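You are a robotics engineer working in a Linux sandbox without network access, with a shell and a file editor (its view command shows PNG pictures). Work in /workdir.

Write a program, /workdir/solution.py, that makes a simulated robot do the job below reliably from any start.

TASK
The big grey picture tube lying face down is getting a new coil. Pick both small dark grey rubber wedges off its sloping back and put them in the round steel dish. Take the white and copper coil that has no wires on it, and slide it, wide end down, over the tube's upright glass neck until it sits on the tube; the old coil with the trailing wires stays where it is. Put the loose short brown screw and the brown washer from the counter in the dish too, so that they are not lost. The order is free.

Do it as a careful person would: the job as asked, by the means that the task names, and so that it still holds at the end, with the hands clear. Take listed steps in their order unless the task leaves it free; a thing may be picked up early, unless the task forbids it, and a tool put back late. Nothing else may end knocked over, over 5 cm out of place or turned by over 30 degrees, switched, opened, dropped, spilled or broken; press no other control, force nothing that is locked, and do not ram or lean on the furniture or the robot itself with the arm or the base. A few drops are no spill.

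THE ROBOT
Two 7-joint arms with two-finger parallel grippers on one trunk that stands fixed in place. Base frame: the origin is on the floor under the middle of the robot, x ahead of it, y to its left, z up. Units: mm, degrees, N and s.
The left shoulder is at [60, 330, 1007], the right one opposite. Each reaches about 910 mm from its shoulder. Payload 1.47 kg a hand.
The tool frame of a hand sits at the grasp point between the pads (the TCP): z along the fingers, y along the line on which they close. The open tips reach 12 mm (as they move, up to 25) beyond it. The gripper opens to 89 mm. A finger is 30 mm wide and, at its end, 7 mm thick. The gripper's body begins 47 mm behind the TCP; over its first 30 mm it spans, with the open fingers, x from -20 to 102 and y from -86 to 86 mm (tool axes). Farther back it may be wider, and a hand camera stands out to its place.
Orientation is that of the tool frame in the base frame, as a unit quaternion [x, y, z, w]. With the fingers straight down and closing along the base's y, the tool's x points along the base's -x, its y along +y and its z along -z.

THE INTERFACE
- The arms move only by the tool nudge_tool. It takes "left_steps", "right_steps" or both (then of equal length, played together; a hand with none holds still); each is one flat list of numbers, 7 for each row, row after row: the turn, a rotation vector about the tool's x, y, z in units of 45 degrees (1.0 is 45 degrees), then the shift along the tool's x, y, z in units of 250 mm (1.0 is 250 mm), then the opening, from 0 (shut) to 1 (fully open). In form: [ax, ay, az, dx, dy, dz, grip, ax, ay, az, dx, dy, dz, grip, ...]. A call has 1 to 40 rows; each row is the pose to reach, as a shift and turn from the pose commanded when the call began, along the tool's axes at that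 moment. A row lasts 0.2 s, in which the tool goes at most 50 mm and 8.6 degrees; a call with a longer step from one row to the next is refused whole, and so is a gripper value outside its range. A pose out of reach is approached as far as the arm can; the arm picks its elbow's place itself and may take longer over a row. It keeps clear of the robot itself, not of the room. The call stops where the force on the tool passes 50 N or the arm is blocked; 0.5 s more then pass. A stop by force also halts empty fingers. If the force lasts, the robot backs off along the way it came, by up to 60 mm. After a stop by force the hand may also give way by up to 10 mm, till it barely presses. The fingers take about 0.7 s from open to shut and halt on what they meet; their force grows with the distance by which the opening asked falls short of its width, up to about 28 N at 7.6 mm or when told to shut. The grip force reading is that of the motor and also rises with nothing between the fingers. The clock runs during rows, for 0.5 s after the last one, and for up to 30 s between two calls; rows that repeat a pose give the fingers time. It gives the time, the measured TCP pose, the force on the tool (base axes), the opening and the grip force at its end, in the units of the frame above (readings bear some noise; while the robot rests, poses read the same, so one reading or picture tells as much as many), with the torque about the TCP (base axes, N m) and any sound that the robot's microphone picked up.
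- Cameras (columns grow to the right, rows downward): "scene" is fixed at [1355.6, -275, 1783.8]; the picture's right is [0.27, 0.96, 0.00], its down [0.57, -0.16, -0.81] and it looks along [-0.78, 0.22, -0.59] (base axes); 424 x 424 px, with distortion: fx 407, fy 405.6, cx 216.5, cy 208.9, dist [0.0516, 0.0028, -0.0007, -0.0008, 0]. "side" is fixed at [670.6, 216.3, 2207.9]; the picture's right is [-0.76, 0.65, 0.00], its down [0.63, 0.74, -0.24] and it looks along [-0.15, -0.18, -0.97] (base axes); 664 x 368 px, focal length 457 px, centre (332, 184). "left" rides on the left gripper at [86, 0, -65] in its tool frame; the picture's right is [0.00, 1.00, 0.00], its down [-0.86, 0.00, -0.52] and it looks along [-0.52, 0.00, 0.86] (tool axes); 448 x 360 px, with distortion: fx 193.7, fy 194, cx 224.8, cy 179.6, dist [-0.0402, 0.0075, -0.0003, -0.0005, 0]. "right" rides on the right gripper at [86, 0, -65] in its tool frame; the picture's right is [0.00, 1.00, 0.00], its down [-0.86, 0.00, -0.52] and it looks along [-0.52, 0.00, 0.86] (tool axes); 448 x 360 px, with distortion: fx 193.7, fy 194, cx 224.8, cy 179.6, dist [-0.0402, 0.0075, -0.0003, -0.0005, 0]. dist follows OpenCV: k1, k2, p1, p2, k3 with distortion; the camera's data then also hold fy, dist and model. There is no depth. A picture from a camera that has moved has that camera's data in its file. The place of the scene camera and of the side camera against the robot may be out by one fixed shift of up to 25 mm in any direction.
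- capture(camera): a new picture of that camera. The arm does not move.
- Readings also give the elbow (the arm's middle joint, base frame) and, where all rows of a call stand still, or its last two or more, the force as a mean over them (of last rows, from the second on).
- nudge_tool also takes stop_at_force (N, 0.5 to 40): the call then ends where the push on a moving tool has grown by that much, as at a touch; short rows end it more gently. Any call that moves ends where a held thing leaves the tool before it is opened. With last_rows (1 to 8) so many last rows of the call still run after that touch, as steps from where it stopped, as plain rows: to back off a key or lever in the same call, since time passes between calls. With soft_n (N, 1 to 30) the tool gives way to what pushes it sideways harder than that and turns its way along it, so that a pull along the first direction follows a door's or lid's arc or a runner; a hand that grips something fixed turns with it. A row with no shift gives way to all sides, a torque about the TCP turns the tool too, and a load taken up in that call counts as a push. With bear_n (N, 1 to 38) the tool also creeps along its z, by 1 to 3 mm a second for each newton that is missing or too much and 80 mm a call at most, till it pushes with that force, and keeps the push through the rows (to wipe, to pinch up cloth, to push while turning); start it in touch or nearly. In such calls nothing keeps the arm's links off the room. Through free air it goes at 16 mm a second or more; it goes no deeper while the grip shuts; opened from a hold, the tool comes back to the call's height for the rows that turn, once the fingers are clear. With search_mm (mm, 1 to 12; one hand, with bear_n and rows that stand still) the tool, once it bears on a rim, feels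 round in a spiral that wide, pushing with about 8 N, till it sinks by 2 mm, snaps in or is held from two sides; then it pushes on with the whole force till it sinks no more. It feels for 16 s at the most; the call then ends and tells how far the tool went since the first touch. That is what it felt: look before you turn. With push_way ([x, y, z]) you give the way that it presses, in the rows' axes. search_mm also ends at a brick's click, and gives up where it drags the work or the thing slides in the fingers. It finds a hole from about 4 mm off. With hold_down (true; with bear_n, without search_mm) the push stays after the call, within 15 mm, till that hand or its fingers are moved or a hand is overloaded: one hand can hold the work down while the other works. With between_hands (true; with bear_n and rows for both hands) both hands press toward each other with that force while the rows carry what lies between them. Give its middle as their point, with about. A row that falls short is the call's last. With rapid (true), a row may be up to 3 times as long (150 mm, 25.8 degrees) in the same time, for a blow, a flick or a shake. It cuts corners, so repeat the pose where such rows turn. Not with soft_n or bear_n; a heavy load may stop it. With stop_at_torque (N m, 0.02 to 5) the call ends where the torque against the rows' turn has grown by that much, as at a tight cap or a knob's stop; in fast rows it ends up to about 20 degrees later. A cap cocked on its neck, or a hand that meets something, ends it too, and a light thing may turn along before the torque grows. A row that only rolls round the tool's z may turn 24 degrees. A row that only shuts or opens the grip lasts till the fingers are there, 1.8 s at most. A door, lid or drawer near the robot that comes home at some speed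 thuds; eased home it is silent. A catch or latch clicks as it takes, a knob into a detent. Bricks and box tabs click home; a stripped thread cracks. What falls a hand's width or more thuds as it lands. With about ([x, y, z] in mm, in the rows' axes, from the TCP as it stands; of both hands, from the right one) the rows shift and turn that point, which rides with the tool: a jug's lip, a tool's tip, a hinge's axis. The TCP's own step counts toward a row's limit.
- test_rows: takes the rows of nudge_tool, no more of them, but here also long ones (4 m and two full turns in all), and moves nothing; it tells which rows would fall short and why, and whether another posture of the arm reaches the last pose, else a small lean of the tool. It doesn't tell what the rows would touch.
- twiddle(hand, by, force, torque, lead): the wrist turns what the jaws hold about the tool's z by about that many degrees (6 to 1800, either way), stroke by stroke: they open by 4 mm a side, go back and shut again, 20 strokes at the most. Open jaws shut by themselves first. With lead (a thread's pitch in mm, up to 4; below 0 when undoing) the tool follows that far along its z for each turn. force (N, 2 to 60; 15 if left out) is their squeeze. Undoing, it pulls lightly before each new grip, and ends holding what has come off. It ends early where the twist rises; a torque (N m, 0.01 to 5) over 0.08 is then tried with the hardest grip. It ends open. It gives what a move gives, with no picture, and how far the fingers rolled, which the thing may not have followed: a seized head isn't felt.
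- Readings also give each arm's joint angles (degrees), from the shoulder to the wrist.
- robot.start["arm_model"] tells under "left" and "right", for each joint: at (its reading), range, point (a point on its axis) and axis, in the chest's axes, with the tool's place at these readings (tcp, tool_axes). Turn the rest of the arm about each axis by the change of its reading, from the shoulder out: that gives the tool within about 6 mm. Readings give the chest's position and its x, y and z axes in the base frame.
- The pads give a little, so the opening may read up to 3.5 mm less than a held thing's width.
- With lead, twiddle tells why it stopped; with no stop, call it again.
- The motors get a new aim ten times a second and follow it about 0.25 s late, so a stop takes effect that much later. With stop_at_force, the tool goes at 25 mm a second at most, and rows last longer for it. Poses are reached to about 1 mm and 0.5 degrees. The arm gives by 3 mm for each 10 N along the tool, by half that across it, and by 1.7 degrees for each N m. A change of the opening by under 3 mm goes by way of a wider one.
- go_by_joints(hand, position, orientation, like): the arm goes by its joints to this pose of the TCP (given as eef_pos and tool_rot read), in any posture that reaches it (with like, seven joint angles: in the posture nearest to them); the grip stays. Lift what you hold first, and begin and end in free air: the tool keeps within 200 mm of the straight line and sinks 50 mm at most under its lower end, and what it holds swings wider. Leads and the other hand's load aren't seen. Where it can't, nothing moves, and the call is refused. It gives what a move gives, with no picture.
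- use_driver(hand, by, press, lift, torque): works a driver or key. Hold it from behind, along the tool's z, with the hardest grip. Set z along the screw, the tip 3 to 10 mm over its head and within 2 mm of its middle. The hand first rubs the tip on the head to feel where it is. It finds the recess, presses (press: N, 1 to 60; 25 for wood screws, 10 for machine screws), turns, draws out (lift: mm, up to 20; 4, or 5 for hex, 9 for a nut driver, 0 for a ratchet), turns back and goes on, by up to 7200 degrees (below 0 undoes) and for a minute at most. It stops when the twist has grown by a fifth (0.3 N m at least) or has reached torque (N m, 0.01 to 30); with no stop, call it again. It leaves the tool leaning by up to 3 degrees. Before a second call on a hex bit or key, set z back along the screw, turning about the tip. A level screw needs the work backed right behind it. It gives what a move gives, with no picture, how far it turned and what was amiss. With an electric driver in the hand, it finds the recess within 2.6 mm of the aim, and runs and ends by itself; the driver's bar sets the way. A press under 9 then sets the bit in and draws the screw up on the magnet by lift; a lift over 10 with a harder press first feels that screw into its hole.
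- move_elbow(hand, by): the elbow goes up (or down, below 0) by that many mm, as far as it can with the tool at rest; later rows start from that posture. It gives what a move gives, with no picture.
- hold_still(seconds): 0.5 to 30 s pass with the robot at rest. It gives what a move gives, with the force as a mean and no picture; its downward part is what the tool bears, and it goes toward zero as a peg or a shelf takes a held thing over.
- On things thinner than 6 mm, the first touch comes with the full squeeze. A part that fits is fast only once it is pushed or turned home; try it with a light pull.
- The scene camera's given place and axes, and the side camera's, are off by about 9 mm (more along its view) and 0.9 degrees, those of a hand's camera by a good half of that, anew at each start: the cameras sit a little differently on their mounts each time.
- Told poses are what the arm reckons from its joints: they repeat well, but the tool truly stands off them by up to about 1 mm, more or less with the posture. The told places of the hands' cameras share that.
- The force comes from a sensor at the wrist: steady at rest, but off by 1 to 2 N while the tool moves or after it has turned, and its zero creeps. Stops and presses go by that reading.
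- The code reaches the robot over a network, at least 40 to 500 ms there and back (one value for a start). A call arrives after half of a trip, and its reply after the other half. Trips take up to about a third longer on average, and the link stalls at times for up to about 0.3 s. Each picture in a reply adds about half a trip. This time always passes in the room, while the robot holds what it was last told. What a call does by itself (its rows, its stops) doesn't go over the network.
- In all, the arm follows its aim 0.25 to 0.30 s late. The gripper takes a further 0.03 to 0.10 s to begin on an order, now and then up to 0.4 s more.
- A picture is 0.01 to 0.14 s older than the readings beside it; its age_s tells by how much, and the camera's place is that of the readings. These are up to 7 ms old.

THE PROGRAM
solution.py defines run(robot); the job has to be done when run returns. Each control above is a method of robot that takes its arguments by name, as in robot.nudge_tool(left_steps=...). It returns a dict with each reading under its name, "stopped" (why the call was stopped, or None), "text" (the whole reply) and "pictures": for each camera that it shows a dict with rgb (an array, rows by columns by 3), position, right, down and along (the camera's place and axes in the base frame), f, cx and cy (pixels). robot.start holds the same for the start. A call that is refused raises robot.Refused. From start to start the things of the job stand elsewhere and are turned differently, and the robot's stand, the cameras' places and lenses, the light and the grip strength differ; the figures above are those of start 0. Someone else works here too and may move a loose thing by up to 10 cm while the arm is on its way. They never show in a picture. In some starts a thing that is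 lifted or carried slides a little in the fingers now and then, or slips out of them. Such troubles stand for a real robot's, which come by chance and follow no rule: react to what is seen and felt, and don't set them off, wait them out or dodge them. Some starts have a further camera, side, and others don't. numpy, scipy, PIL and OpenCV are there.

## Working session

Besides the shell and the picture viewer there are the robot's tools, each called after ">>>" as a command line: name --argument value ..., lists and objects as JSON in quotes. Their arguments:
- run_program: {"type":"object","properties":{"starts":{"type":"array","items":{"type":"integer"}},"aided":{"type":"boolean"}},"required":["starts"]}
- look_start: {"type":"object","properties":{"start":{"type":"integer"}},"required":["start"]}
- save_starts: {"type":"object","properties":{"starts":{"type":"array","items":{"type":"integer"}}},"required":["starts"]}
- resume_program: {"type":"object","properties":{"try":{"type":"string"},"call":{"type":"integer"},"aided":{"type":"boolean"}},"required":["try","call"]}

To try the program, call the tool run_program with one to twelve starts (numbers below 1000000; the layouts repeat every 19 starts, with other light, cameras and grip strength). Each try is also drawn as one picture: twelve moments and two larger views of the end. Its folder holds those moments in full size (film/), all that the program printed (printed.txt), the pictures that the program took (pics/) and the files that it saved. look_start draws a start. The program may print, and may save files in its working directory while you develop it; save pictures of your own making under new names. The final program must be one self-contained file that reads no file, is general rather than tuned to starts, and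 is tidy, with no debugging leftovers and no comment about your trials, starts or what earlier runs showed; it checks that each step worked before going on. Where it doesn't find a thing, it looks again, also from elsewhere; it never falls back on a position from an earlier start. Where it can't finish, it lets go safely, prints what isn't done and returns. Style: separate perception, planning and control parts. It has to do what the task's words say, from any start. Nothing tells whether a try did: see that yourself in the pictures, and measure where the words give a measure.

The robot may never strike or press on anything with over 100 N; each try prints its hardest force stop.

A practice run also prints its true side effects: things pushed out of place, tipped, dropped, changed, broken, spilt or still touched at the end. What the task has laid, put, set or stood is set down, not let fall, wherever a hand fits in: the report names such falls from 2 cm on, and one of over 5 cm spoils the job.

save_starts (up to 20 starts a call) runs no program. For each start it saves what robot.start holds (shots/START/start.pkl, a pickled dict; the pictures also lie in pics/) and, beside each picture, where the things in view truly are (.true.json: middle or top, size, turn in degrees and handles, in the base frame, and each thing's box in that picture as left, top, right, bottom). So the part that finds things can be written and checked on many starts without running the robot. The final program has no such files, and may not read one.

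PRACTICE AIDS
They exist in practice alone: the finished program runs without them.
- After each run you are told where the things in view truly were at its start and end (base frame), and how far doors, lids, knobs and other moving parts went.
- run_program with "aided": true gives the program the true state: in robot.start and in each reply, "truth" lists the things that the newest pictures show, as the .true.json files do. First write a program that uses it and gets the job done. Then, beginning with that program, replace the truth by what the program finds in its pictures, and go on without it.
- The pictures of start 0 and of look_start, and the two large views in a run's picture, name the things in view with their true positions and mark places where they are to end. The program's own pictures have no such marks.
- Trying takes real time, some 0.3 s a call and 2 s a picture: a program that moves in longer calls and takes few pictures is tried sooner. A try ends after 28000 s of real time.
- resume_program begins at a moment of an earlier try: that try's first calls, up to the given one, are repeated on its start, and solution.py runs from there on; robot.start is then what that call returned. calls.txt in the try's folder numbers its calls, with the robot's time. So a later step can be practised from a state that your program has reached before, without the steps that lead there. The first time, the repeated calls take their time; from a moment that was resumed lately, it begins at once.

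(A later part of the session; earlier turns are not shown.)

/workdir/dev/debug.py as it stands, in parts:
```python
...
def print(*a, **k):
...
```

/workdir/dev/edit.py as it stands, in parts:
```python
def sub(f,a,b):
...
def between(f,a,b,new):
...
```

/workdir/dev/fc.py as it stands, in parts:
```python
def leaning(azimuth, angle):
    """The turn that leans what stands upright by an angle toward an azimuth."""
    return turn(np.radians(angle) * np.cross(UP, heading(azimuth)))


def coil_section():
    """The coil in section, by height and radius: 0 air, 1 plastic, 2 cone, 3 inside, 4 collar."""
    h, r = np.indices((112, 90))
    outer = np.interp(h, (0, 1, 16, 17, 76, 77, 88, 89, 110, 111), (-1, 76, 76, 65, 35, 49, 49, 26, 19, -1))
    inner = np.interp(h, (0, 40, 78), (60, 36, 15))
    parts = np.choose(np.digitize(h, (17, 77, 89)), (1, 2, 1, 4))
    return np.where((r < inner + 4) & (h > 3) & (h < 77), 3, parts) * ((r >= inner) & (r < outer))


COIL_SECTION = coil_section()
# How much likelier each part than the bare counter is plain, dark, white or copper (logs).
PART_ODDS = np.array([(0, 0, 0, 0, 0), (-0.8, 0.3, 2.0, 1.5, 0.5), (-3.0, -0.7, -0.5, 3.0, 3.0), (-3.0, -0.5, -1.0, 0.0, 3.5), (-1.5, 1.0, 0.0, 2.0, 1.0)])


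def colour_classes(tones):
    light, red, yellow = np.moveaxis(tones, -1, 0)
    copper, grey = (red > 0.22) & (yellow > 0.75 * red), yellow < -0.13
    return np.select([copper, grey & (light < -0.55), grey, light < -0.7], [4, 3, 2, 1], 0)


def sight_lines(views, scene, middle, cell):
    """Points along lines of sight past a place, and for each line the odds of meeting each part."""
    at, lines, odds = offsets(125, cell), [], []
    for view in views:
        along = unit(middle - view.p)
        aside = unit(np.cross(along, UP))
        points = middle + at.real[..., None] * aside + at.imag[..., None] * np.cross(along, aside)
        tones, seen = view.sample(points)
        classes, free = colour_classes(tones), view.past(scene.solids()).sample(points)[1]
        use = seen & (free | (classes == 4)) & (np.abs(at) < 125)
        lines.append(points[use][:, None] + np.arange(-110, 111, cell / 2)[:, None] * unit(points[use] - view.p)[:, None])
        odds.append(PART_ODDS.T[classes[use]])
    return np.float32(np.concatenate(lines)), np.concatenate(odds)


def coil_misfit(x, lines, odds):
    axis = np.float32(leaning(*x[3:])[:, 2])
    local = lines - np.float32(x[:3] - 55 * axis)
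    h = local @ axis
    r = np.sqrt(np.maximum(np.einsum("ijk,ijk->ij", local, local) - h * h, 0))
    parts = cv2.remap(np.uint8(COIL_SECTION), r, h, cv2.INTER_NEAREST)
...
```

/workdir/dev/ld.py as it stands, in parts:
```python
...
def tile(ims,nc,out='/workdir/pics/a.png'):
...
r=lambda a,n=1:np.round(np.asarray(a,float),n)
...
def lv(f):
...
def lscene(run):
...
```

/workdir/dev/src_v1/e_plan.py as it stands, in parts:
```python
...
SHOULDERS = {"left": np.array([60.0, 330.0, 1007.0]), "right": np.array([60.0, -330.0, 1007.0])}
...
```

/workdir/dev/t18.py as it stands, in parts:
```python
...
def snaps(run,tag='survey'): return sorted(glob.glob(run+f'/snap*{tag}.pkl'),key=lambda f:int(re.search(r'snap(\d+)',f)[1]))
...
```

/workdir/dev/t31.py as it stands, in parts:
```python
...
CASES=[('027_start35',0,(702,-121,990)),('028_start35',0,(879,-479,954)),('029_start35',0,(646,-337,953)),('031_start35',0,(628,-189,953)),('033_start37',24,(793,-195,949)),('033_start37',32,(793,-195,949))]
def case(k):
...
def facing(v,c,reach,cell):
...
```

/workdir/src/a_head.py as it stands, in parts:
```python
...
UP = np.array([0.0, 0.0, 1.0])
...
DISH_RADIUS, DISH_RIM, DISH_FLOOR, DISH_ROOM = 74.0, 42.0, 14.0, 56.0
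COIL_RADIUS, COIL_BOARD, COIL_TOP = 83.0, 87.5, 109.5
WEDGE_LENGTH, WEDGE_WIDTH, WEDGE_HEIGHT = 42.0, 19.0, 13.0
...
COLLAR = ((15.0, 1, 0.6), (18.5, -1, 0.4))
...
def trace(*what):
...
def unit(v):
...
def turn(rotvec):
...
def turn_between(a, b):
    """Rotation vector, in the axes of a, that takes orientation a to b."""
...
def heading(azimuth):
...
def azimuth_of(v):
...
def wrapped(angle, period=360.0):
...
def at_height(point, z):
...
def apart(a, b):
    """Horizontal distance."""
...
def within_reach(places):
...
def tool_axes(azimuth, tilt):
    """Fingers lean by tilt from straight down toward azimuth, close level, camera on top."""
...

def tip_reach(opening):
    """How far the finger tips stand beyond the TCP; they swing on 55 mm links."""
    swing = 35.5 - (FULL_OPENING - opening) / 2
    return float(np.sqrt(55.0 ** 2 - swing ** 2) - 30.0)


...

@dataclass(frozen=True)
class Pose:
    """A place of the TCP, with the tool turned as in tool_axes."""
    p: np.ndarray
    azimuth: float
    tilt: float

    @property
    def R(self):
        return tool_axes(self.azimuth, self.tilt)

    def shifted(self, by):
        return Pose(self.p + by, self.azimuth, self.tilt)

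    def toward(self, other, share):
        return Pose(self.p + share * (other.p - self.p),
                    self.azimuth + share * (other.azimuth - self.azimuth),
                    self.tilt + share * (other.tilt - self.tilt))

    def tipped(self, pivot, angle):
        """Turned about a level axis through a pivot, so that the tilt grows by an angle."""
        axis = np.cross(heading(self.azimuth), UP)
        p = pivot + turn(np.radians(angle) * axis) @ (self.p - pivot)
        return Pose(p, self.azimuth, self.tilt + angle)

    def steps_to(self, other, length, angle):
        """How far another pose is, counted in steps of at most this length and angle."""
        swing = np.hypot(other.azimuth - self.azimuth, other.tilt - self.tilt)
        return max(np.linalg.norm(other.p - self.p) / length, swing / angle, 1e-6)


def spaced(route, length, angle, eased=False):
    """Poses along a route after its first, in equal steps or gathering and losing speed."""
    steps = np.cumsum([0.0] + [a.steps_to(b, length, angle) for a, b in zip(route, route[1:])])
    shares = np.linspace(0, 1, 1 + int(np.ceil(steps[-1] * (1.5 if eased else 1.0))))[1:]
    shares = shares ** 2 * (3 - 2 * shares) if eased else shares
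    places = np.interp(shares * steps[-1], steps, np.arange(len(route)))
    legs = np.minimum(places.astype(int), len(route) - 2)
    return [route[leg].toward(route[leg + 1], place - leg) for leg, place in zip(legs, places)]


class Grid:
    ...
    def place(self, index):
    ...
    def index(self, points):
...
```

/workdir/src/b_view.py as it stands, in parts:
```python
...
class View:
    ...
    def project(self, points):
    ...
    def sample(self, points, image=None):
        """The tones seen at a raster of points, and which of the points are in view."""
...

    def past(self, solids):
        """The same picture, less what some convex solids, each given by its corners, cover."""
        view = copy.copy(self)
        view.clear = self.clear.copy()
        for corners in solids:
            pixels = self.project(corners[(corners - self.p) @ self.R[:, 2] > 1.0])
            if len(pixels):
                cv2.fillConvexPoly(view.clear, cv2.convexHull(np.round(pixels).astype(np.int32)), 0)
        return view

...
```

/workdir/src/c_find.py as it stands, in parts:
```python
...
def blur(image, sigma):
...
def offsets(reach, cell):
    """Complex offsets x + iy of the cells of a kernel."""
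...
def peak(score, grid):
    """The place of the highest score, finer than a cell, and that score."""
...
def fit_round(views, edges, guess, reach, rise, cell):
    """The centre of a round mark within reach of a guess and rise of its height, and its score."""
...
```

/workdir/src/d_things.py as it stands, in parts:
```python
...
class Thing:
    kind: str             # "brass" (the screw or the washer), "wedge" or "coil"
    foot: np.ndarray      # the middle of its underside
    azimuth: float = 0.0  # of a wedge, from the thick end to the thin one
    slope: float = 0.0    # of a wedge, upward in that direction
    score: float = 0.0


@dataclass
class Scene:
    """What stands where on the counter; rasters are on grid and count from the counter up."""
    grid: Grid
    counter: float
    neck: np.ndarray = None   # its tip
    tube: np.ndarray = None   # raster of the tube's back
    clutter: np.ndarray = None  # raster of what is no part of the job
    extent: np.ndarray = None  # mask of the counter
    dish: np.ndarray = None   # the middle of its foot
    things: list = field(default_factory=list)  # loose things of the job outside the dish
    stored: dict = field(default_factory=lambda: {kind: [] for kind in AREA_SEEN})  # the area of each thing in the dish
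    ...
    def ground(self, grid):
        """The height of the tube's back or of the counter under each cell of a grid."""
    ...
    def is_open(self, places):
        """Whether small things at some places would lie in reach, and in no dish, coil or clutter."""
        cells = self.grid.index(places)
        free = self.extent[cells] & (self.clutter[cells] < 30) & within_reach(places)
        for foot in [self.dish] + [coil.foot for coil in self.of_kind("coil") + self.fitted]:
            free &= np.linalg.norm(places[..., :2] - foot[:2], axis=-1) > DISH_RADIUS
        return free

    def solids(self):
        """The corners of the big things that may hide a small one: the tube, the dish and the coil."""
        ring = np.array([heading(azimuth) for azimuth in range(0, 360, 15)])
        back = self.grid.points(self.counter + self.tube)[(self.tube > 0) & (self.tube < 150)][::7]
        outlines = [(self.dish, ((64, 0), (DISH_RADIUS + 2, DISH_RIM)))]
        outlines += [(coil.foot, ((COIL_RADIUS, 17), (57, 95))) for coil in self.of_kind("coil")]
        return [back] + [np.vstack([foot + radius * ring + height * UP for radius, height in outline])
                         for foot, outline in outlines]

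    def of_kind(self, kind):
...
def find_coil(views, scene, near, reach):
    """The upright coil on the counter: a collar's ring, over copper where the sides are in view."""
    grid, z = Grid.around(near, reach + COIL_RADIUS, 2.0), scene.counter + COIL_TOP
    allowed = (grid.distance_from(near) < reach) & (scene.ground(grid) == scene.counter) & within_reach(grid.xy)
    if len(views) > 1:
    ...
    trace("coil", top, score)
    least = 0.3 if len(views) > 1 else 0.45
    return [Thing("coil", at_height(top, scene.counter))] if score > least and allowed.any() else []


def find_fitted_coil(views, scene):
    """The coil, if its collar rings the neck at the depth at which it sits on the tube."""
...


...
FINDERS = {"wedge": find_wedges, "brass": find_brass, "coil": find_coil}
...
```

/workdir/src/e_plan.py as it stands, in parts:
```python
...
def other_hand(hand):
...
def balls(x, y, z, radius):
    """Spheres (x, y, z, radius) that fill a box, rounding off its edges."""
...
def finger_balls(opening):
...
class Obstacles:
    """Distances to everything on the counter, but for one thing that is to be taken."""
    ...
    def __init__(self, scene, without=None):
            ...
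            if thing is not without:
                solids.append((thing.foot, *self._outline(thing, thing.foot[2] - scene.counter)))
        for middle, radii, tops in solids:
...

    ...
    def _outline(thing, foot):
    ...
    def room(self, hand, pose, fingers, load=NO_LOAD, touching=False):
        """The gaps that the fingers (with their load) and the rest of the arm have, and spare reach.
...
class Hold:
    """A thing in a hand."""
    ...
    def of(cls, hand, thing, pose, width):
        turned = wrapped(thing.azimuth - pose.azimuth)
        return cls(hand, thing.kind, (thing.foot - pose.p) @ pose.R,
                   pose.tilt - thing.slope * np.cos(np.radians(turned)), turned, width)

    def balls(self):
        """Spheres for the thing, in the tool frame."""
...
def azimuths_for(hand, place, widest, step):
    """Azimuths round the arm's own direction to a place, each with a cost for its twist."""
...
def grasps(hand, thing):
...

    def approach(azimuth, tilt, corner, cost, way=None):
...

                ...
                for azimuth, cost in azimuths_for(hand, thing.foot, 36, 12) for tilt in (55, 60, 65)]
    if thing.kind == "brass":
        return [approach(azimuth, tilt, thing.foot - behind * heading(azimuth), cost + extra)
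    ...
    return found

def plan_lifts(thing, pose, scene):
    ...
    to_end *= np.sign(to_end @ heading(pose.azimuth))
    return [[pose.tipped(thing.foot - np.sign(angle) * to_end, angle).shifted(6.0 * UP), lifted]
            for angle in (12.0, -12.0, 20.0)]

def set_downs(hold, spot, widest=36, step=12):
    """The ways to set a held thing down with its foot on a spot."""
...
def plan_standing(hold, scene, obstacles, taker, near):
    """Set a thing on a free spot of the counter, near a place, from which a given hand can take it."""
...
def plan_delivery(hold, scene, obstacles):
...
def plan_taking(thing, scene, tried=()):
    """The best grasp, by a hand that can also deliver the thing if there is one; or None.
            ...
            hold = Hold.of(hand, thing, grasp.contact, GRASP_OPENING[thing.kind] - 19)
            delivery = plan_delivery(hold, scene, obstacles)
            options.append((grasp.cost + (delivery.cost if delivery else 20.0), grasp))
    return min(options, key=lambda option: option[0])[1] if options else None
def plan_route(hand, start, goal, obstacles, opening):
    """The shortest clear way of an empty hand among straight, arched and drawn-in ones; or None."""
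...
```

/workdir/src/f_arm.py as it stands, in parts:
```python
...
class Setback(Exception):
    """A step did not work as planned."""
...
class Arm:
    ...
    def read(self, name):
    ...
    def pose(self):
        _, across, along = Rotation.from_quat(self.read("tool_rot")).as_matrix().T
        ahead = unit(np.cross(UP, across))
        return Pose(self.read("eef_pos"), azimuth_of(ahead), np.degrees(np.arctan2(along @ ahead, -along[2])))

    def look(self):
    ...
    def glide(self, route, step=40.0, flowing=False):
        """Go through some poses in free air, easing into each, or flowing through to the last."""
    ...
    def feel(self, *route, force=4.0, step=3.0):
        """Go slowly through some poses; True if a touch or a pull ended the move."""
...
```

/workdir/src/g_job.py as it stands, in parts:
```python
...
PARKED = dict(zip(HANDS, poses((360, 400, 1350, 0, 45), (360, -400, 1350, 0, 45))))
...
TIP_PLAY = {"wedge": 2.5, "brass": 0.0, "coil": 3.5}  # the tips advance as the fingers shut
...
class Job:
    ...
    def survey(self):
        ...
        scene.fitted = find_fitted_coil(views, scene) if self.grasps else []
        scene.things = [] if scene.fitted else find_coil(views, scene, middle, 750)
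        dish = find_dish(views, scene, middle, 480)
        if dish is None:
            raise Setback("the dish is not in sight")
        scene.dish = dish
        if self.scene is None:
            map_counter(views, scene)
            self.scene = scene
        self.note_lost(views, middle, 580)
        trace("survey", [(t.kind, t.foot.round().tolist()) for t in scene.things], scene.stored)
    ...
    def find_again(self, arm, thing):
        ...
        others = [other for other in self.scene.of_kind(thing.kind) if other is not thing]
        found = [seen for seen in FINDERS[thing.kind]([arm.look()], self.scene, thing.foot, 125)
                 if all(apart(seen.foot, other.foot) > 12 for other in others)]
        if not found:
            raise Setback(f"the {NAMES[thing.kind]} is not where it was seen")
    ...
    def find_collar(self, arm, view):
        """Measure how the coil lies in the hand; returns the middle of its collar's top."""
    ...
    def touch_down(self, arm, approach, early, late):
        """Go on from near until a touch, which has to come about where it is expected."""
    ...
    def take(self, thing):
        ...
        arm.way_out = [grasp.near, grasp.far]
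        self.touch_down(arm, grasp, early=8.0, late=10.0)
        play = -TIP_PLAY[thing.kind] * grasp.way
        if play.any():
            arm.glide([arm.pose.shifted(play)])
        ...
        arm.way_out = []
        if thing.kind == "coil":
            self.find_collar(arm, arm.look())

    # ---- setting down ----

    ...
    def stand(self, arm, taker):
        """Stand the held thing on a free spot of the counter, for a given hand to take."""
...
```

```bash
cd /workdir && cat > /tmp/e.py <<'E'
exec(open('/workdir/dev/edit.py').read())
# geometry
sub('a_head.py','''def tip_reach(opening):''','''def leaning(azimuth, angle):
    """The turn that raises the side of an upright thing that faces an azimuth by an angle."""
    return turn(np.radians(angle) * np.cross(heading(azimuth), UP))


def tip_reach(opening):''')
between('a_head.py','@dataclass(frozen=True)\nclass Pose:','def spaced(','''@dataclass(frozen=True)
class Pose:
    """A place of the TCP, with the tool turned as in tool_axes and then banked about its heading."""
    p: np.ndarray
    azimuth: float
    tilt: float
    bank: float = 0.0

    @classmethod
    def of(cls, p, R):
        """The pose that has given axes; a bank too small to be meant is left out."""
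        _, across, along = R.T
        ahead, bank = unit(np.cross(UP, across)), -np.degrees(np.arcsin(across[2]))
        tilt = np.degrees(np.arctan2(along @ ahead, along @ np.cross(ahead, across)))
        return cls(p, azimuth_of(ahead), tilt, bank * (abs(bank) > 2.0))

    @property
    def angles(self):
        return np.array([self.azimuth, self.tilt, self.bank])

    @property
    def R(self):
        level = tool_axes(self.azimuth, self.tilt)
        return turn(np.radians(self.bank) * heading(self.azimuth)) @ level if self.bank else level

    def shifted(self, by):
        return replace(self, p=self.p + by)

    def toward(self, other, share):
        return Pose(self.p + share * (other.p - self.p),
                    *(self.angles + share * (other.angles - self.angles)))

    def turned(self, pivot, R):
        return Pose.of(pivot + R @ (self.p - pivot), R @ self.R)

    def steps_to(self, other, length, angle):
        """How far another pose is, counted in steps of at most this length and angle."""
        swing = np.hypot(other.azimuth - self.azimuth,
                         abs(other.tilt - self.tilt) + abs(other.bank - self.bank))
        return max(np.linalg.norm(other.p - self.p) / length, swing / angle, 1e-6)


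''')
sub('a_head.py','COIL_RADIUS, COIL_BOARD, COIL_TOP = 83.0, 87.5, 109.5','COIL_RADIUS, COIL_MIDDLE, COIL_BOARD, COIL_TOP = 83.0, 55.0, 87.5, 109.5')
sub('f_arm.py','''        _, across, along = Rotation.from_quat(self.read("tool_rot")).as_matrix().T
        ahead = unit(np.cross(UP, across))
        return Pose(self.read("eef_pos"), azimuth_of(ahead), np.degrees(np.arctan2(along @ ahead, -along[2])))
''','''        return Pose.of(self.read("eef_pos"), Rotation.from_quat(self.read("tool_rot")).as_matrix())
''')
sub('e_plan.py','pose.tipped(thing.foot - np.sign(angle) * to_end, angle).shifted(6.0 * UP), lifted]','pose.turned(thing.foot - np.sign(angle) * to_end, leaning(pose.azimuth, angle)).shifted(6.0 * UP), lifted]')
sub('b_view.py','''    def past(self, solids):''','''    def in_frame(self, origin, axes):
        """The same picture, placed in another frame."""
        view = copy.copy(self)
        view.p, view.R = (self.p - origin) @ axes, axes.T @ self.R
        return view

    def past(self, solids):''')
# things
sub('d_things.py','''    azimuth: float = 0.0  # of a wedge, from the thick end to the thin one
    slope: float = 0.0    # of a wedge, upward in that direction
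    score: float = 0.0
''','''    azimuth: float = 0.0  # of a wedge, from the thick end to the thin one
    slope: float = 0.0    # of its underside, upward in that direction
    score: float = 0.0

    @property
    def axes(self):
        return leaning(self.azimuth, self.slope)

    @property
    def fallen(self):
        return self.kind == "coil" and self.slope != 0.0

    @property
    def middle(self):
        return self.foot + self.axes[:, 2] * (COIL_MIDDLE if self.kind == "coil" else 0.0)
''')
sub('d_things.py','''for foot in [self.dish] + [coil.foot for coil in self.of_kind("coil") + self.fitted]:
            free &= np.linalg.norm(places[..., :2] - foot[:2], axis=-1) > DISH_RADIUS''','''for middle in [self.dish] + [coil.middle for coil in self.of_kind("coil") + self.fitted]:
            free &= np.linalg.norm(places[..., :2] - middle[:2], axis=-1) > DISH_RADIUS''')
sub('d_things.py','''        outlines = [(self.dish, ((64, 0), (DISH_RADIUS + 2, DISH_RIM)))]
        outlines += [(coil.foot, ((COIL_RADIUS, 17), (57, 95))) for coil in self.of_kind("coil")]
        return [back] + [np.vstack([foot + radius * ring + height * UP for radius, height in outline])
                         for foot, outline in outlines]
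''','''        dish = np.vstack([64 * ring, (DISH_RADIUS + 2) * ring + DISH_RIM * UP])
        coil = np.vstack([COIL_RADIUS * ring + 17 * UP, 57 * ring + 95 * UP])
        return [back, self.dish + dish] + [own.foot + coil @ own.axes.T for own in self.of_kind("coil")]
''')
sub('d_things.py','''def find_fitted_coil(views, scene):''','''def coil_section():
    """The coil in section, by height and radius: 0 air, 1 plastic, 2 cone, 3 lining, 4 collar."""
    height, radius = np.indices((110, 80))
    outer = np.interp(height, (17, 18, 72, 73, 86, 87, 109), (72, 65, 37, 47, 47, 28, 19))
    inner = np.interp(height, (0, 40, 78), (58, 36, 15))
    parts = np.choose(np.digitize(height, (18, 73, 87)), (1, 2, 1, 4))
    parts[(radius < inner + 4) & (height > 2) & (height < 73)] = 3
    return np.uint8(parts * ((radius >= inner) & (radius < outer)))


COIL_SECTION = coil_section()
# For each colour (plain, shaded, white, dark grey, copper), the log odds of each of these parts.
PART_ODDS = np.array([(0, -0.3, -2.9, -2.1, -1.1), (0, 0.6, 0.0, -0.3, 1.5), (0, 1.8, -0.5, -1.0, 1.0),
                      (0, 1.0, 3.5, 0.0, 1.5), (0, 0.5, 3.5, 4.0, 1.0)])
COPPER = 4


def colours_seen(view, points):
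    """Which of those colours a view shows at a raster of points, and which points are in view."""
    tones, seen = view.sample(points)
    light, red, yellow = tones.transpose(2, 0, 1)
    copper, grey = (red > 0.22) & (yellow > 0.75 * red), yellow < -0.13
    return np.select([copper, grey & (light < -0.55), grey, light < -0.7], [COPPER, 3, 2, 1]), seen


def coil_misfit(views, scene, near, cell):
    """A function that tells how badly a coil (middle, azimuth, slope) explains the colours at a place."""
    at, depths, lines, odds = offsets(125, cell), np.arange(-110, 111, cell / 2), [], []
    for view in views:
        along = unit(near - view.p)
        aside = unit(np.cross(along, view.R[:, 1]))
        points = near + at.real[..., None] * aside + at.imag[..., None] * np.cross(along, aside)
        colours, seen = colours_seen(view, points)
        _, free = view.past(scene.solids()).sample(points)
        use = (free | seen & (colours == COPPER)) & (np.abs(at) < 125)
        lines.append(points[use, None] + depths[:, None] * unit(points[use, None] - view.p))
        odds.append(PART_ODDS[colours[use]])
    lines, odds = np.float32(np.concatenate(lines)), np.concatenate(odds)

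    def misfit(x):
        local, rows = (lines - np.float32(x[:3])) @ np.float32(leaning(*x[3:])), np.arange(len(lines))
        parts = cv2.remap(COIL_SECTION, np.hypot(local[..., 0], local[..., 1]),
                          local[..., 2] + COIL_MIDDLE, cv2.INTER_NEAREST)
        return -odds[rows, parts[rows, np.argmax(parts > 0, axis=1)]].mean()

    return misfit


def find_fallen_coil(views, scene):
    """The coil, leaning or on its side, as a model that is fitted where most copper shows."""
    def descend(misfit, x, step):
        simplex = np.vstack([x, x + step * np.eye(len(x))])
        return optimize.minimize(misfit, x, method="Nelder-Mead",
                                 options={"initial_simplex": simplex, "maxfev": 150})

    grid = scene.grid
    points = grid.points(scene.ground(grid) + 70.0)
    copper = sum(seen & (colours == COPPER) for colours, seen in (colours_seen(view, points) for view in views))
    near, amount = peak(blur(copper, 30 / grid.cell) * within_reach(grid.xy), grid)
    trace("copper", near, amount)
    if amount < 0.4:
        return []
    near = points[grid.index(near)]
    rough = coil_misfit(views, scene, near, 14.0)
    fit = min((descend(rough, np.array([*near, azimuth, slope]), 25.0)
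               for azimuth in range(0, 360, 45) for slope in (45, 110)), key=lambda fit: fit.fun)
    fine = coil_misfit(views, scene, fit.x[:3], 6.0)
    fit = descend(fine, descend(fine, fit.x, 10.0).x, 4.0)
    trace("fallen", fit.x, fit.fun)
    coil = Thing("coil", fit.x[:3] - COIL_MIDDLE * leaning(*fit.x[3:])[:, 2], *fit.x[3:])
    return [coil] if fit.fun < -0.2 else []


def find_fallen_coil_again(view, coil):
    """The fallen coil, placed more exactly by the ring of its collar."""
    top, score = fit_round([view.in_frame(coil.foot, coil.axes)], COLLAR, COIL_TOP * UP, 20, 7.5, 0.6)
    trace("fallen again", top - COIL_TOP * UP, score)
    return [replace(coil, foot=coil.foot + coil.axes @ (top - COIL_TOP * UP))] if score > 0.4 else []


def find_fitted_coil(views, scene):''')
E
python3 /tmp/e.py; cat > dev/t34.py <<'E'
exec(open('/workdir/dev/t31.py').read().split("if __name__=='__main__'")[0])
import time
ims=[]
def show(V,c):
    for v in V:
        im=cv2.resize(v.rgb,None,fx=3,fy=3,interpolation=cv2.INTER_CUBIC)
        for rad,h in ((65,16.5),(49,87),(19,109.5)):
            P=c.foot+np.array([rad*heading(a)+h*UP for a in range(0,360,10)])@c.axes.T
            cv2.polylines(im,[np.int32((v.project(P)+.5)*3)],True,(0,255,0),1)
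        uv=((v.project(facing(v,c.middle,100,1.25))+.5)*3).astype(np.float32)
        ims.append(cv2.remap(im,uv[...,0],uv[...,1],cv2.INTER_LINEAR))
for k in range(len(CASES)):
    V,sc,c=case(k); t=time.time(); f=find_fallen_coil(V,sc); print('   err',r(f[0].middle-c-(sc.counter-900)*UP),round(time.time()-t,1)); show(V,f[0])
tile(ims,8)
for run in ['032_start22','032_start36','032_start37','032_start39','032_start40','032_start46','033_start49','033_start50']:
    run='/workdir/runs/'+run; sc=lscene(run); S=snaps(run)
    V=[lv(f) for f in S[8:16]]; c=find_coil(V,sc,(650,-100),750); f=find_fallen_coil(V,sc); print('   err',r(f[0].middle-c[0].middle),r(f[0].slope))
for run,k in (('025_start26',32),('030_start35',0)):
    run='/workdir/runs/'+run; sc=lscene(run if '025' in run else '/workdir/runs/026_start35'); V=[lv(f) for f in snaps(run)[k:k+8]]; print(run,find_fallen_coil(V,sc))
E
python3 dev/t34.py
```

```text
copper [ 670.8 -103.3] 2.8
fallen [ 700.8 -120.6  987.6  102.1   36.2] -0.47
   err [-1.2  0.4 -1.9] 4.2
copper [ 870.  -500.1] 1.97
fallen [ 871.6 -477.8  953.4  291.   109. ] -0.39
   err [-7.4  1.2 -0.1] 2.9
copper [ 618.7 -366. ] 1.59
fallen [ 645.7 -339.1  953.4  269.   116.4] -0.46
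   err [-0.3 -2.1  0.8] 4.4
copper [ 627.7 -227.9] 2.53
fallen [ 626.8 -191.1  951.4  258.7  115.5] -0.62
   err [-1.2 -2.1 -1.1] 4.2
copper [ 795.6 -161.3] 2.64
fallen [ 797.  -194.8  941.7    4.7  116.5] -0.42
   err [ 4.   0.2 -7.2] 5.0
copper [ 796.4 -162.4] 2.72
fallen [ 795.6 -195.3  943.   365.3  115. ] -0.41
   err [ 2.6 -0.3 -5.9] 5.2
coil [ 893.8 -212.3 1008.3] 0.69
copper [ 827.2 -189.6] 2.21
fallen [ 891.8 -214.5  953.2  210.8   -3.4] -0.51
   err [-2.  -2.2 -0.6] -3.4
coil [ 850.  -128.  1009.4] 0.39
copper [812.4 -71.9] 1.61
fallen [ 853.9 -131.3  948.8  113.1    0.2] -0.44
   err [ 3.9 -3.3 -6.1] 0.2
coil [ 788.2 -195.8 1008.3] 0.78
copper [ 726.2 -186.3] 1.73
fallen [ 786.6 -196.1  953.8  365.8    1.8] -0.4
   err [-1.6 -0.3 -0. ] 1.8
coil [ 785.7  -88.4 1009.7] 0.67
copper [ 725.2 -102.1] 1.5
fallen [787.4 -90.2 949.6  88.2   4.1] -0.41
   err [ 1.7 -1.8 -5.6] 4.1
coil [ 720.5 -130.8 1008.7] 0.75
copper [676.8 -79.9] 1.32
fallen [ 719.4 -130.6  950.9   22.7    2.6] -0.33
   err [-1.1  0.1 -3.3] 2.6
coil [ 752.3 -220.1 1007.1] 0.74
copper [ 696.8 -186.6] 1.71
fallen [ 751.8 -219.3  950.4   44.5    1.2] -0.36
   err [-0.5  0.7 -2.2] 1.2
coil [ 844.5  -87.1 1008.6] 0.69
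copper [807.1 -32.7] 1.5
fallen [845.7 -87.2 952.2 210.4   0.7] -0.46
   err [ 1.1 -0.1 -1.9] 0.7
coil [ 813.4 -104.5 1010.6] 0.64
copper [ 767.7 -149.6] 1.3
fallen [ 814.8 -105.3  950.9  153.6    1.1] -0.48
   err [ 1.5 -0.8 -5.2] 1.1
copper [607.7 483.1] 1.74
fallen [ 582.6  514.5 1006.1  286.2   29.1] -0.49
/workdir/runs/025_start26 [Thing(kind='coil', foot=array([590.01085624, 488.88580602, 958.0116306 ]), azimuth=np.float64(286.1757235570718), slope=np.float64(29.06000845470232), score=0.0)]
copper [625.7 703.5] 0.8
fallen [611.9 644.2 950.2 125.6  65.1] -0.28
/workdir/runs/030_start35 [Thing(kind='coil', foot=array([582.84782648, 684.83193052, 927.07249566]), azimuth=np.float64(125.56607590519323), slope=np.float64(65.11174572905338), score=0.0)]
```

View /workdir/pics/a.png

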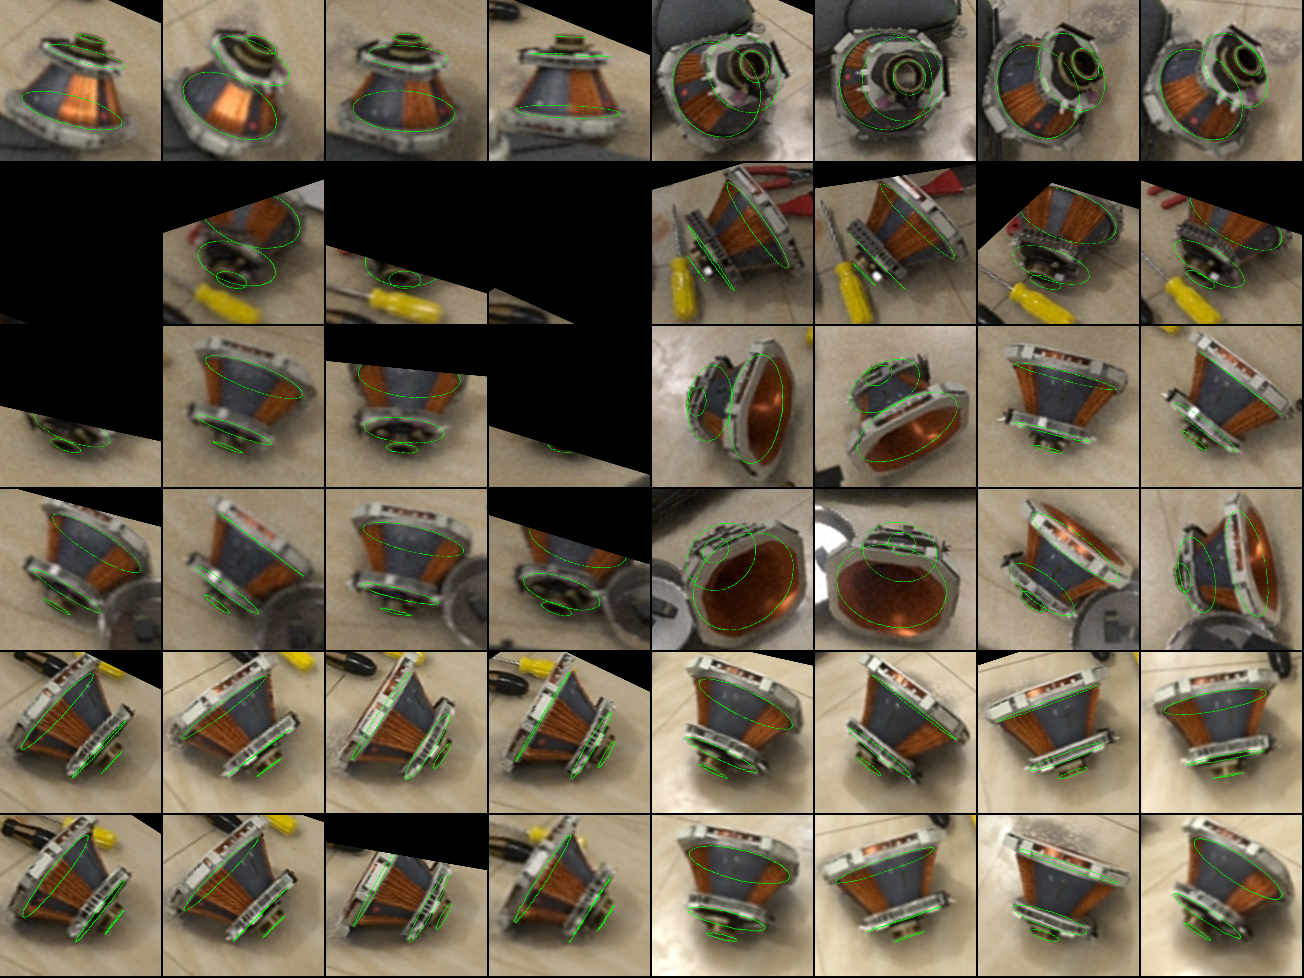

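```bash
cd /workdir && cat > dev/t35.py <<'E'
exec(open('/workdir/dev/t31.py').read().split("if __name__=='__main__'")[0])
ims=[]
for run,k in (('025_start26',32),('030_start35',0),('033_start37',8),('033_start49',8)):
    run='/workdir/runs/'+run; V=[lv(f) for f in snaps(run)[k:k+8]]
    ims+= [V[0].rgb,V[2].rgb,V[3].rgb]
tile(ims,3)
E
python3 dev/t35.py; python3 -c "
import json,glob
for s in range(19):
    n=set()
    for f in glob.glob(f'/workdir/shots/{s}/pics/*.true.json'):
        for t in json.load(open(f))['things']:
            if 'yoke' in t['name'] or 'picture' in t['name']: n.add((t['name'],tuple(t['centre'])))
    print(s,sorted(n))
"
```

```text
0 [('picture tube', (687.0, 246.0, 1066.0)), ('spare yoke', (817.0, -90.0, 955.0))]
1 [('picture tube', (637.0, 296.0, 1066.0)), ('spare yoke', (786.0, -89.0, 955.0))]
2 [('picture tube', (687.0, 346.0, 1066.0)), ('spare yoke', (721.0, -131.0, 955.0))]
3 [('picture tube', (737.0, 196.0, 1066.0)), ('spare yoke', (893.0, -213.0, 955.0))]
4 [('picture tube', (687.0, 246.0, 1066.0)), ('spare yoke', (847.0, -127.0, 955.0))]
5 [('picture tube', (687.0, 296.0, 1066.0)), ('spare yoke', (798.0, -48.0, 955.0))]
6 [('picture tube', (687.0, 246.0, 1066.0)), ('spare yoke', (758.0, -143.0, 955.0))]
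7 [('picture tube', (737.0, 196.0, 1066.0)), ('spare yoke', (876.0, -162.0, 955.0))]
8 [('picture tube', (737.0, 246.0, 1066.0)), ('spare yoke', (752.0, -221.0, 955.0))]
9 [('picture tube', (687.0, 296.0, 1066.0)), ('spare yoke', (820.0, -46.0, 955.0))]
10 [('picture tube', (687.0, 246.0, 1066.0)), ('spare yoke', (838.0, -119.0, 955.0))]
11 [('picture tube', (737.0, 296.0, 1066.0)), ('spare yoke', (871.0, -70.0, 955.0))]
12 [('picture tube', (737.0, 246.0, 1066.0)), ('spare yoke', (891.0, -97.0, 955.0))]
13 [('picture tube', (737.0, 246.0, 1066.0)), ('spare yoke', (837.0, -160.0, 955.0))]
14 [('picture tube', (687.0, 246.0, 1066.0)), ('spare yoke', (764.0, -154.0, 955.0))]
15 [('picture tube', (687.0, 246.0, 1066.0)), ('spare yoke', (721.0, -106.0, 955.0))]
16 [('picture tube', (687.0, 196.0, 1066.0)), ('spare yoke', (720.0, -195.0, 955.0))]
17 [('picture tube', (687.0, 296.0, 1066.0)), ('spare yoke', (852.0, -130.0, 955.0))]
18 [('picture tube', (737.0, 246.0, 1066.0)), ('spare yoke', (788.0, -197.0, 955.0))]
```

View /workdir/pics/a.png

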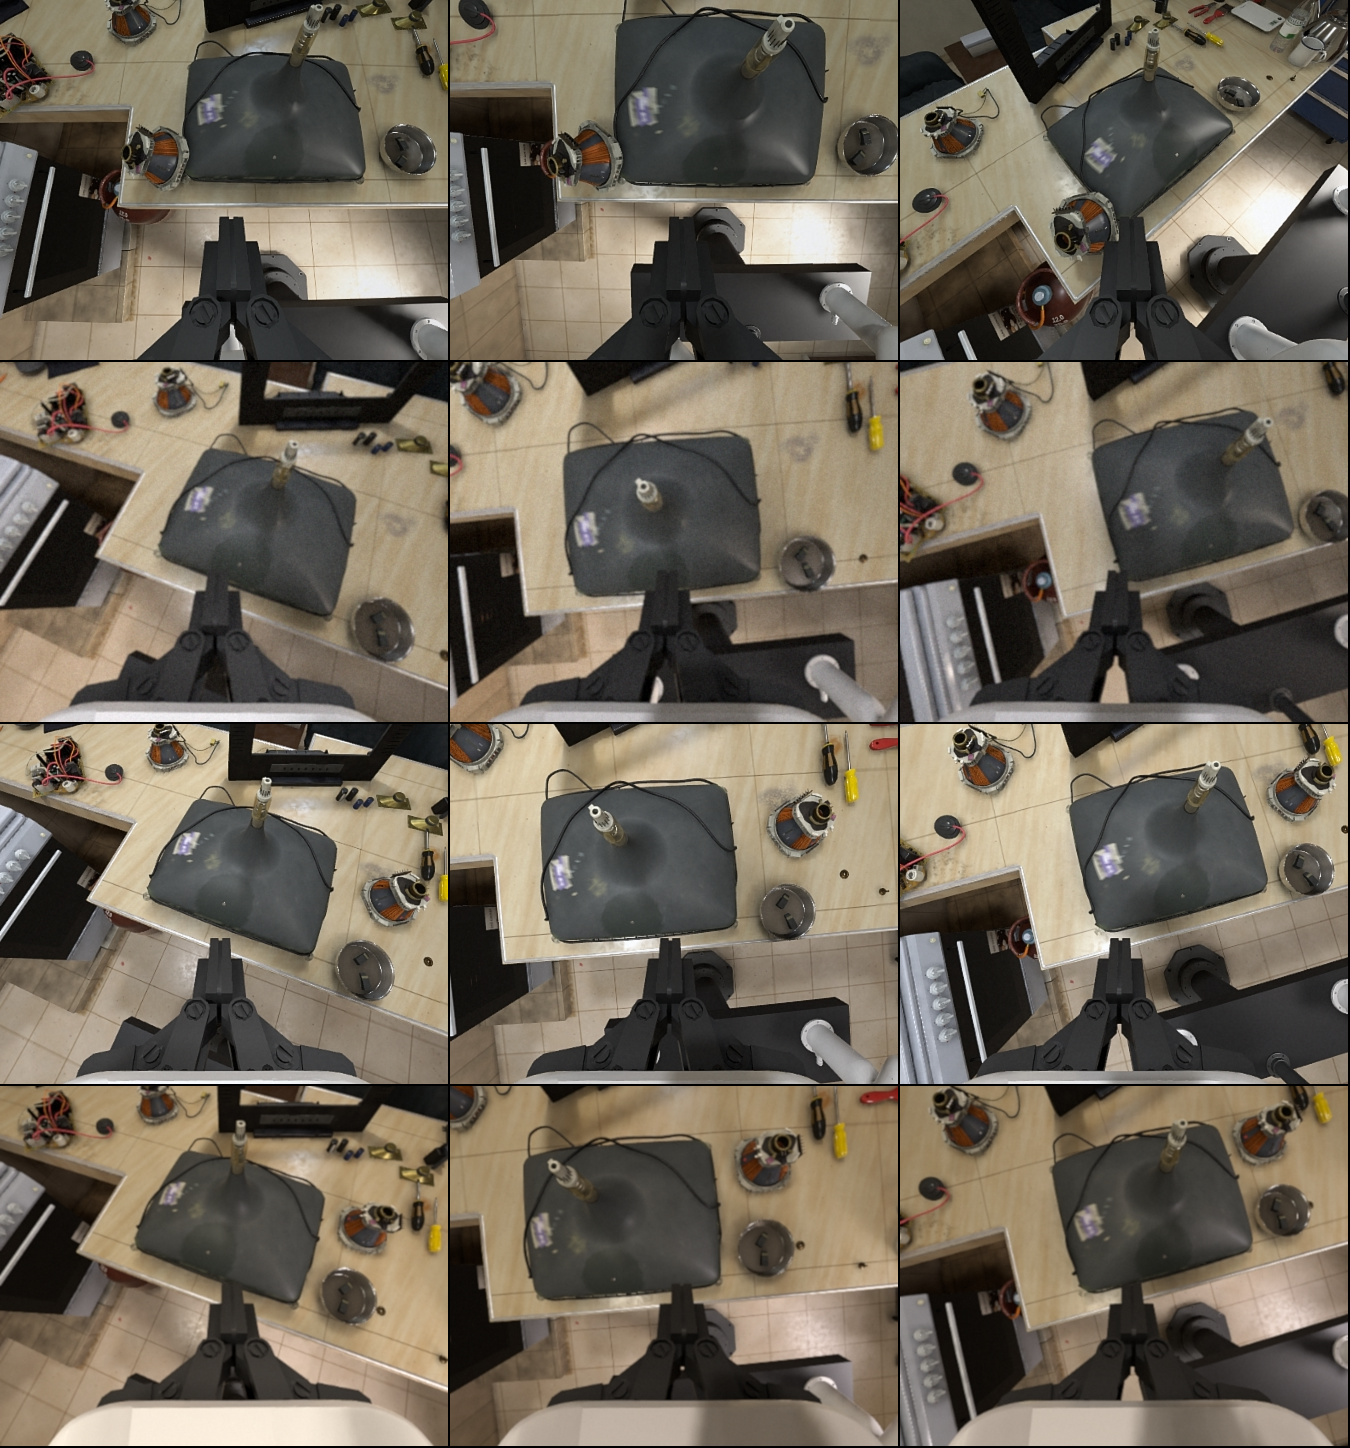

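```bash
cd /workdir && cat > /tmp/e.py <<'E'
exec(open('/workdir/dev/edit.py').read())
sub('d_things.py','''    least = 0.3 if len(views) > 1 else 0.45
    return [Thing("coil", at_height(top, scene.counter))] if score > least and allowed.any() else []''',
'''    return [Thing("coil", at_height(top, scene.counter))] if score > 0.45 and allowed.any() else []''')
sub('d_things.py','''def find_fallen_coil(views, scene):
    """The coil, leaning or on its side, as a model that is fitted where most copper shows."""''','''def fit_coil(views, scene):
    """The coil, whether upright, leaning or on its side, as a model fitted where most copper shows."""''')
sub('d_things.py','    if amount < 0.4:','    if amount < 0.9:')
between('d_things.py','    coil = Thing("coil", fit.x[:3] - COIL_MIDDLE','def find_fitted_coil','''    middle, axis = fit.x[:3] + 3.0 * UP, leaning(*fit.x[3:])[:, 2]
    slope = float(np.degrees(np.arccos(axis[2])))
    if fit.fun > -0.3 or not within_reach(middle):
        return []
    return [Thing("coil", middle - COIL_MIDDLE * axis, azimuth_of(-axis), slope) if slope > 9.0 else
            Thing("coil", at_height(middle, scene.counter))]


def find_fallen_coil(view, coil):
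    """A coil that leans or lies, placed more exactly by the ring of its collar."""
    top, score = fit_round([view.in_frame(coil.foot, coil.axes)], COLLAR, COIL_TOP * UP, 20, 7.5, 0.6)
    trace("fallen again", top - COIL_TOP * UP, score)
    return [replace(coil, foot=coil.foot + coil.axes @ (top - COIL_TOP * UP))] if score > 0.4 else []


''')
# planning
sub('e_plan.py','''                solids.append((thing.foot, *self._outline(thing, thing.foot[2] - scene.counter)))''','''                solids.append((thing.middle, *self._outline(thing, thing.foot[2] - scene.counter)))''')
sub('e_plan.py','''        if thing.kind == "coil":
            tops =''','''        if thing.fallen:
            return (60, 90, 91), (foot + COIL_RADIUS + 10, foot + 50, 0)
        if thing.kind == "coil":
            tops =''')
sub('e_plan.py','''        turned = wrapped(thing.azimuth - pose.azimuth)
        return cls(hand, thing.kind, (thing.foot - pose.p) @ pose.R,
                   pose.tilt - thing.slope * np.cos(np.radians(turned)), turned, width)
''','''        level = Pose.of(pose.p, thing.axes.T @ pose.R)
        return cls(hand, thing.kind, (thing.foot - pose.p) @ pose.R, level.tilt,
                   wrapped(thing.azimuth - level.azimuth), width)
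''')
between('e_plan.py','    if thing.kind == "coil":\n        return [approach(','    if thing.kind == "brass":','''    def on_collar(azimuth, tilt, cost):
        corner = thing.foot + COIL_BOARD * UP + 1.5 * heading(azimuth)
        return approach(azimuth, tilt, corner, cost + abs(tilt - 60) / 8, -UP)

    if thing.fallen:
        upright = [on_collar(azimuth, tilt, 0.0) for azimuth in range(0, 360, 10) for tilt in (55, 65, 75)]
        turned = [(grasp, grasp.contact.turned(thing.foot, thing.axes)) for grasp in upright]
        return [replace(grasp, contact=pose, way=pose.R[:, 2], cost=grasp.cost / 2 + abs(pose.bank) / 40)
                for grasp, pose in turned if abs(pose.bank) < 65 and abs(pose.azimuth) < 172]
    if thing.kind == "coil":
        return [on_collar(azimuth, tilt, cost)
                for azimuth, cost in azimuths_for(hand, thing.foot, 36, 12) for tilt in (55, 60, 65)]
''')
sub('e_plan.py','''def set_downs(''','''def plan_righting(hold, start, obstacles):
    """A clear way that turns a coil upright in the air, about its middle; or None."""
    fingers, load = finger_balls(hold.width), hold.balls()
    middle = start.p + start.R @ (hold.foot + COIL_MIDDLE * tool_axes(0.0, hold.tilt)[2])
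    toward = azimuth_of(middle - SHOULDERS[hold.hand])
    for rise, draw, twist in itertools.product((35, 70, 120), (0, 50, 100), (0, 30, -30)):
        swing = start.R @ turn_between(start.R, tool_axes(toward + twist, hold.tilt))
        route = [start.turned(middle, turn(share * swing)).shifted(rise * UP - draw * heading(toward))
                 for share in np.linspace(0, 1, 19)]
        if (all(a.steps_to(b, np.inf, 40.0) < 1 for a, b in zip(route, route[1:]))
                and all(min(obstacles.room(hold.hand, pose, fingers, load)) > 10.0 for pose in route)):
            return route
    return None


def set_downs(''')
sub('e_plan.py','''            delivery = plan_delivery(hold, scene, obstacles)
''','''            if thing.fallen and not plan_righting(hold, grasp.contact.shifted(25.0 * UP), obstacles):
                continue
            delivery = plan_delivery(hold, scene, obstacles)
''')
# control
sub('g_job.py','''scene.things = [] if scene.fitted else find_coil(views, scene, middle, 750)
''','''scene.things = [] if scene.fitted else find_coil(views, scene, middle, 750)
''')
sub('g_job.py','''        scene.dish = dish
        if self.scene is None:
''','''        scene.dish = dish
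        if not scene.fitted and not scene.things:
            scene.things = fit_coil(views, scene)
        if self.scene is None:
''')
sub('g_job.py','''        found = [seen for seen in FINDERS[thing.kind]([arm.look()], self.scene, thing.foot, 125)
                 if all(apart(seen.foot, other.foot) > 12 for other in others)]
''','''        found = (find_fallen_coil(arm.look(), thing) if thing.fallen else
                 FINDERS[thing.kind]([arm.look()], self.scene, thing.foot, 125))
        found = [seen for seen in found if all(apart(seen.foot, other.foot) > 12 for other in others)]
''')
sub('g_job.py','''        self.touch_down(arm, grasp, early=8.0, late=10.0)
        play = -TIP_PLAY[thing.kind] * grasp.way
''','''        if thing.fallen:  # it would give way to a touch
            arm.feel(grasp.contact)
        else:
            self.touch_down(arm, grasp, early=8.0, late=10.0)
        play = -TIP_PLAY[thing.kind] * grasp.way
''')
sub('g_job.py','''        if thing.kind == "coil":
            self.find_collar(arm, arm.look())

''','''        if thing.fallen:
            self.set_upright(arm)
        elif thing.kind == "coil":
            self.find_collar(arm, arm.look())

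    def set_upright(self, arm):
        """Turn a fallen coil upright and stand it on the counter, to be gripped anew."""
        route = plan_righting(arm.hold, arm.pose, Obstacles(self.scene))
        if route is None:
            raise Setback("there is no room to turn the coil upright")
        arm.glide(route, 20.0, flowing=True)
        self.find_collar(arm, arm.look())
        self.stand(arm, other_hand(arm.hand))

''')
E
python3 /tmp/e.py; cat > dev/t36.py <<'E'
exec(open('/workdir/dev/t31.py').read().split("if __name__=='__main__'")[0])
import time
def trace(*a): pass
def tryit(sc,coil):
    sc.things=[coil]; t=time.time(); g=plan_taking(coil,sc)
    if not g: return None
    hold=Hold.of(g.hand,coil,g.contact,55.); ob=Obstacles(sc,coil)
    route=plan_righting(hold,g.contact.shifted(25*UP),ob)
    sc.things=[]; st=plan_standing(hold,sc,Obstacles(sc),other_hand(g.hand),route[-1].p); sc.things=[coil]
    way=plan_route(g.hand,PARKED[g.hand],g.far,Obstacles(sc),73.)
    return g.hand,r(g.contact.angles,0),round(hold.tilt),round(g.cost,1),'rise',r(route[0].p-g.contact.p,0),'stand',st and r(st.contact.p,0),'way',bool(way),round(time.time()-t,1)
if __name__=='__main__':
  for k in range(5):
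    V,sc,c=case(k); print(CASES[k],tryit(sc,fit_coil(V,sc)[0]))
  run='/workdir/runs/025_start26'; sc=lscene(run); V=[lv(f) for f in snaps(run)[32:40]]; print(run,tryit(sc,fit_coil(V,sc)[0]))
  sc=lscene('/workdir/runs/033_start37')
  for c in ((793,-195),(680,-330)):
    for az in range(0,360,30):
        coil=Thing('coil',np.array([*c,951.])-55*leaning(az,116)[:,2],az,116.); print(c,az,tryit(sc,coil))
E
python3 dev/t36.py
```

```text
('027_start35', 0, (702, -121, 990)) ('left', array([-55.,  32.,  16.]), 65, np.float64(0.8), 'rise', array([-41.,  29.,  95.]), 'stand', array([ 694., -164., 1008.]), 'way', True, 0.5)
('028_start35', 0, (879, -479, 954)) ('right', array([118., -45., -20.]), 65, np.float64(0.8), 'rise', array([ 0.,  0., 60.]), 'stand', array([ 693., -170., 1008.]), 'way', True, 0.4)
('029_start35', 0, (646, -337, 953)) ('right', array([ 93., -42.,  -8.]), 75, np.float64(1.1), 'rise', array([ 0.,  0., 60.]), 'stand', array([ 515., -356., 1006.]), 'way', True, 0.9)
('031_start35', 0, (628, -189, 953)) None
('033_start37', 24, (793, -195, 949)) ('right', array([-169.,  -42.,  -13.]), 75, np.float64(1.9), 'rise', array([ 0.,  0., 60.]), 'stand', array([ 732., -176., 1006.]), 'way', True, 0.5)
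/workdir/runs/025_start26 ('left', array([101.,  26.,  -3.]), 55, np.float64(0.4), 'rise', array([ 0.,  0., 60.]), 'stand', array([ 566., -368., 1015.]), 'way', True, 0.5)
(793, -195) 0 None
(793, -195) 30 ('left', array([-170.,  -47.,   35.]), 75, np.float64(5.1), 'rise', array([-41.,  29.,  60.]), 'stand', array([ 566., -311., 1006.]), 'way', True, 0.5)
(793, -195) 60 ('right', array([-120.,  -41.,   -0.]), 75, np.float64(0.9), 'rise', array([ 0.,  0., 60.]), 'stand', array([ 732., -176., 1006.]), 'way', True, 0.4)
(793, -195) 90 ('right', array([-99., -42.,  18.]), 75, np.float64(1.5), 'rise', array([ 0.,  0., 60.]), 'stand', array([ 732., -176., 1006.]), 'way', True, 0.4)
(793, -195) 120 None
(793, -195) 150 None
(793, -195) 180 None
(793, -195) 210 None
(793, -195) 240 None
(793, -195) 270 None
(793, -195) 300 ('left', array([129., -42., -18.]), 75, np.float64(1.7), 'rise', array([ 0.,  0., 60.]), 'stand', array([ 566., -311., 1006.]), 'way', True, 0.6)
(793, -195) 330 ('left', array([146., -41.,   9.]), 75, np.float64(3.5), 'rise', array([-81.,  58.,  60.]), 'stand', array([ 566., -311., 1006.]), 'way', True, 0.6)
(680, -330) 0 ('right', array([171., -42.,  18.]), 75, np.float64(1.5), 'rise', array([ 0.,  0., 60.]), 'stand', array([ 563., -318., 1006.]), 'way', True, 0.4)
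(680, -330) 30 ('right', array([-150.,  -41.,    0.]), 75, np.float64(0.9), 'rise', array([ 0.,  0., 60.]), 'stand', array([ 563., -318., 1006.]), 'way', True, 0.4)
(680, -330) 60 ('right', array([-134.,  -44.,   27.]), 75, np.float64(2.3), 'rise', array([ 0.,  0., 60.]), 'stand', array([ 563., -318., 1006.]), 'way', True, 0.4)
(680, -330) 90 None
(680, -330) 120 None
(680, -330) 150 None
(680, -330) 180 None
(680, -330) 210 None
(680, -330) 240 ('right', array([ 74., -44., -27.]), 75, np.float64(3.1), 'rise', array([ 0.,  0., 60.]), 'stand', array([ 563., -318., 1006.]), 'way', True, 1.3)
(680, -330) 270 ('right', array([ 94., -41.,  -9.]), 75, np.float64(1.2), 'rise', array([ 0.,  0., 60.]), 'stand', array([ 563., -318., 1006.]), 'way', True, 1.1)
(680, -330) 300 None
(680, -330) 330 ('left', array([146., -41.,   9.]), 75, np.float64(3.1), 'rise', array([-34.,  36.,  60.]), 'stand', array([ 566., -311., 1006.]), 'way', True, 0.4)
```

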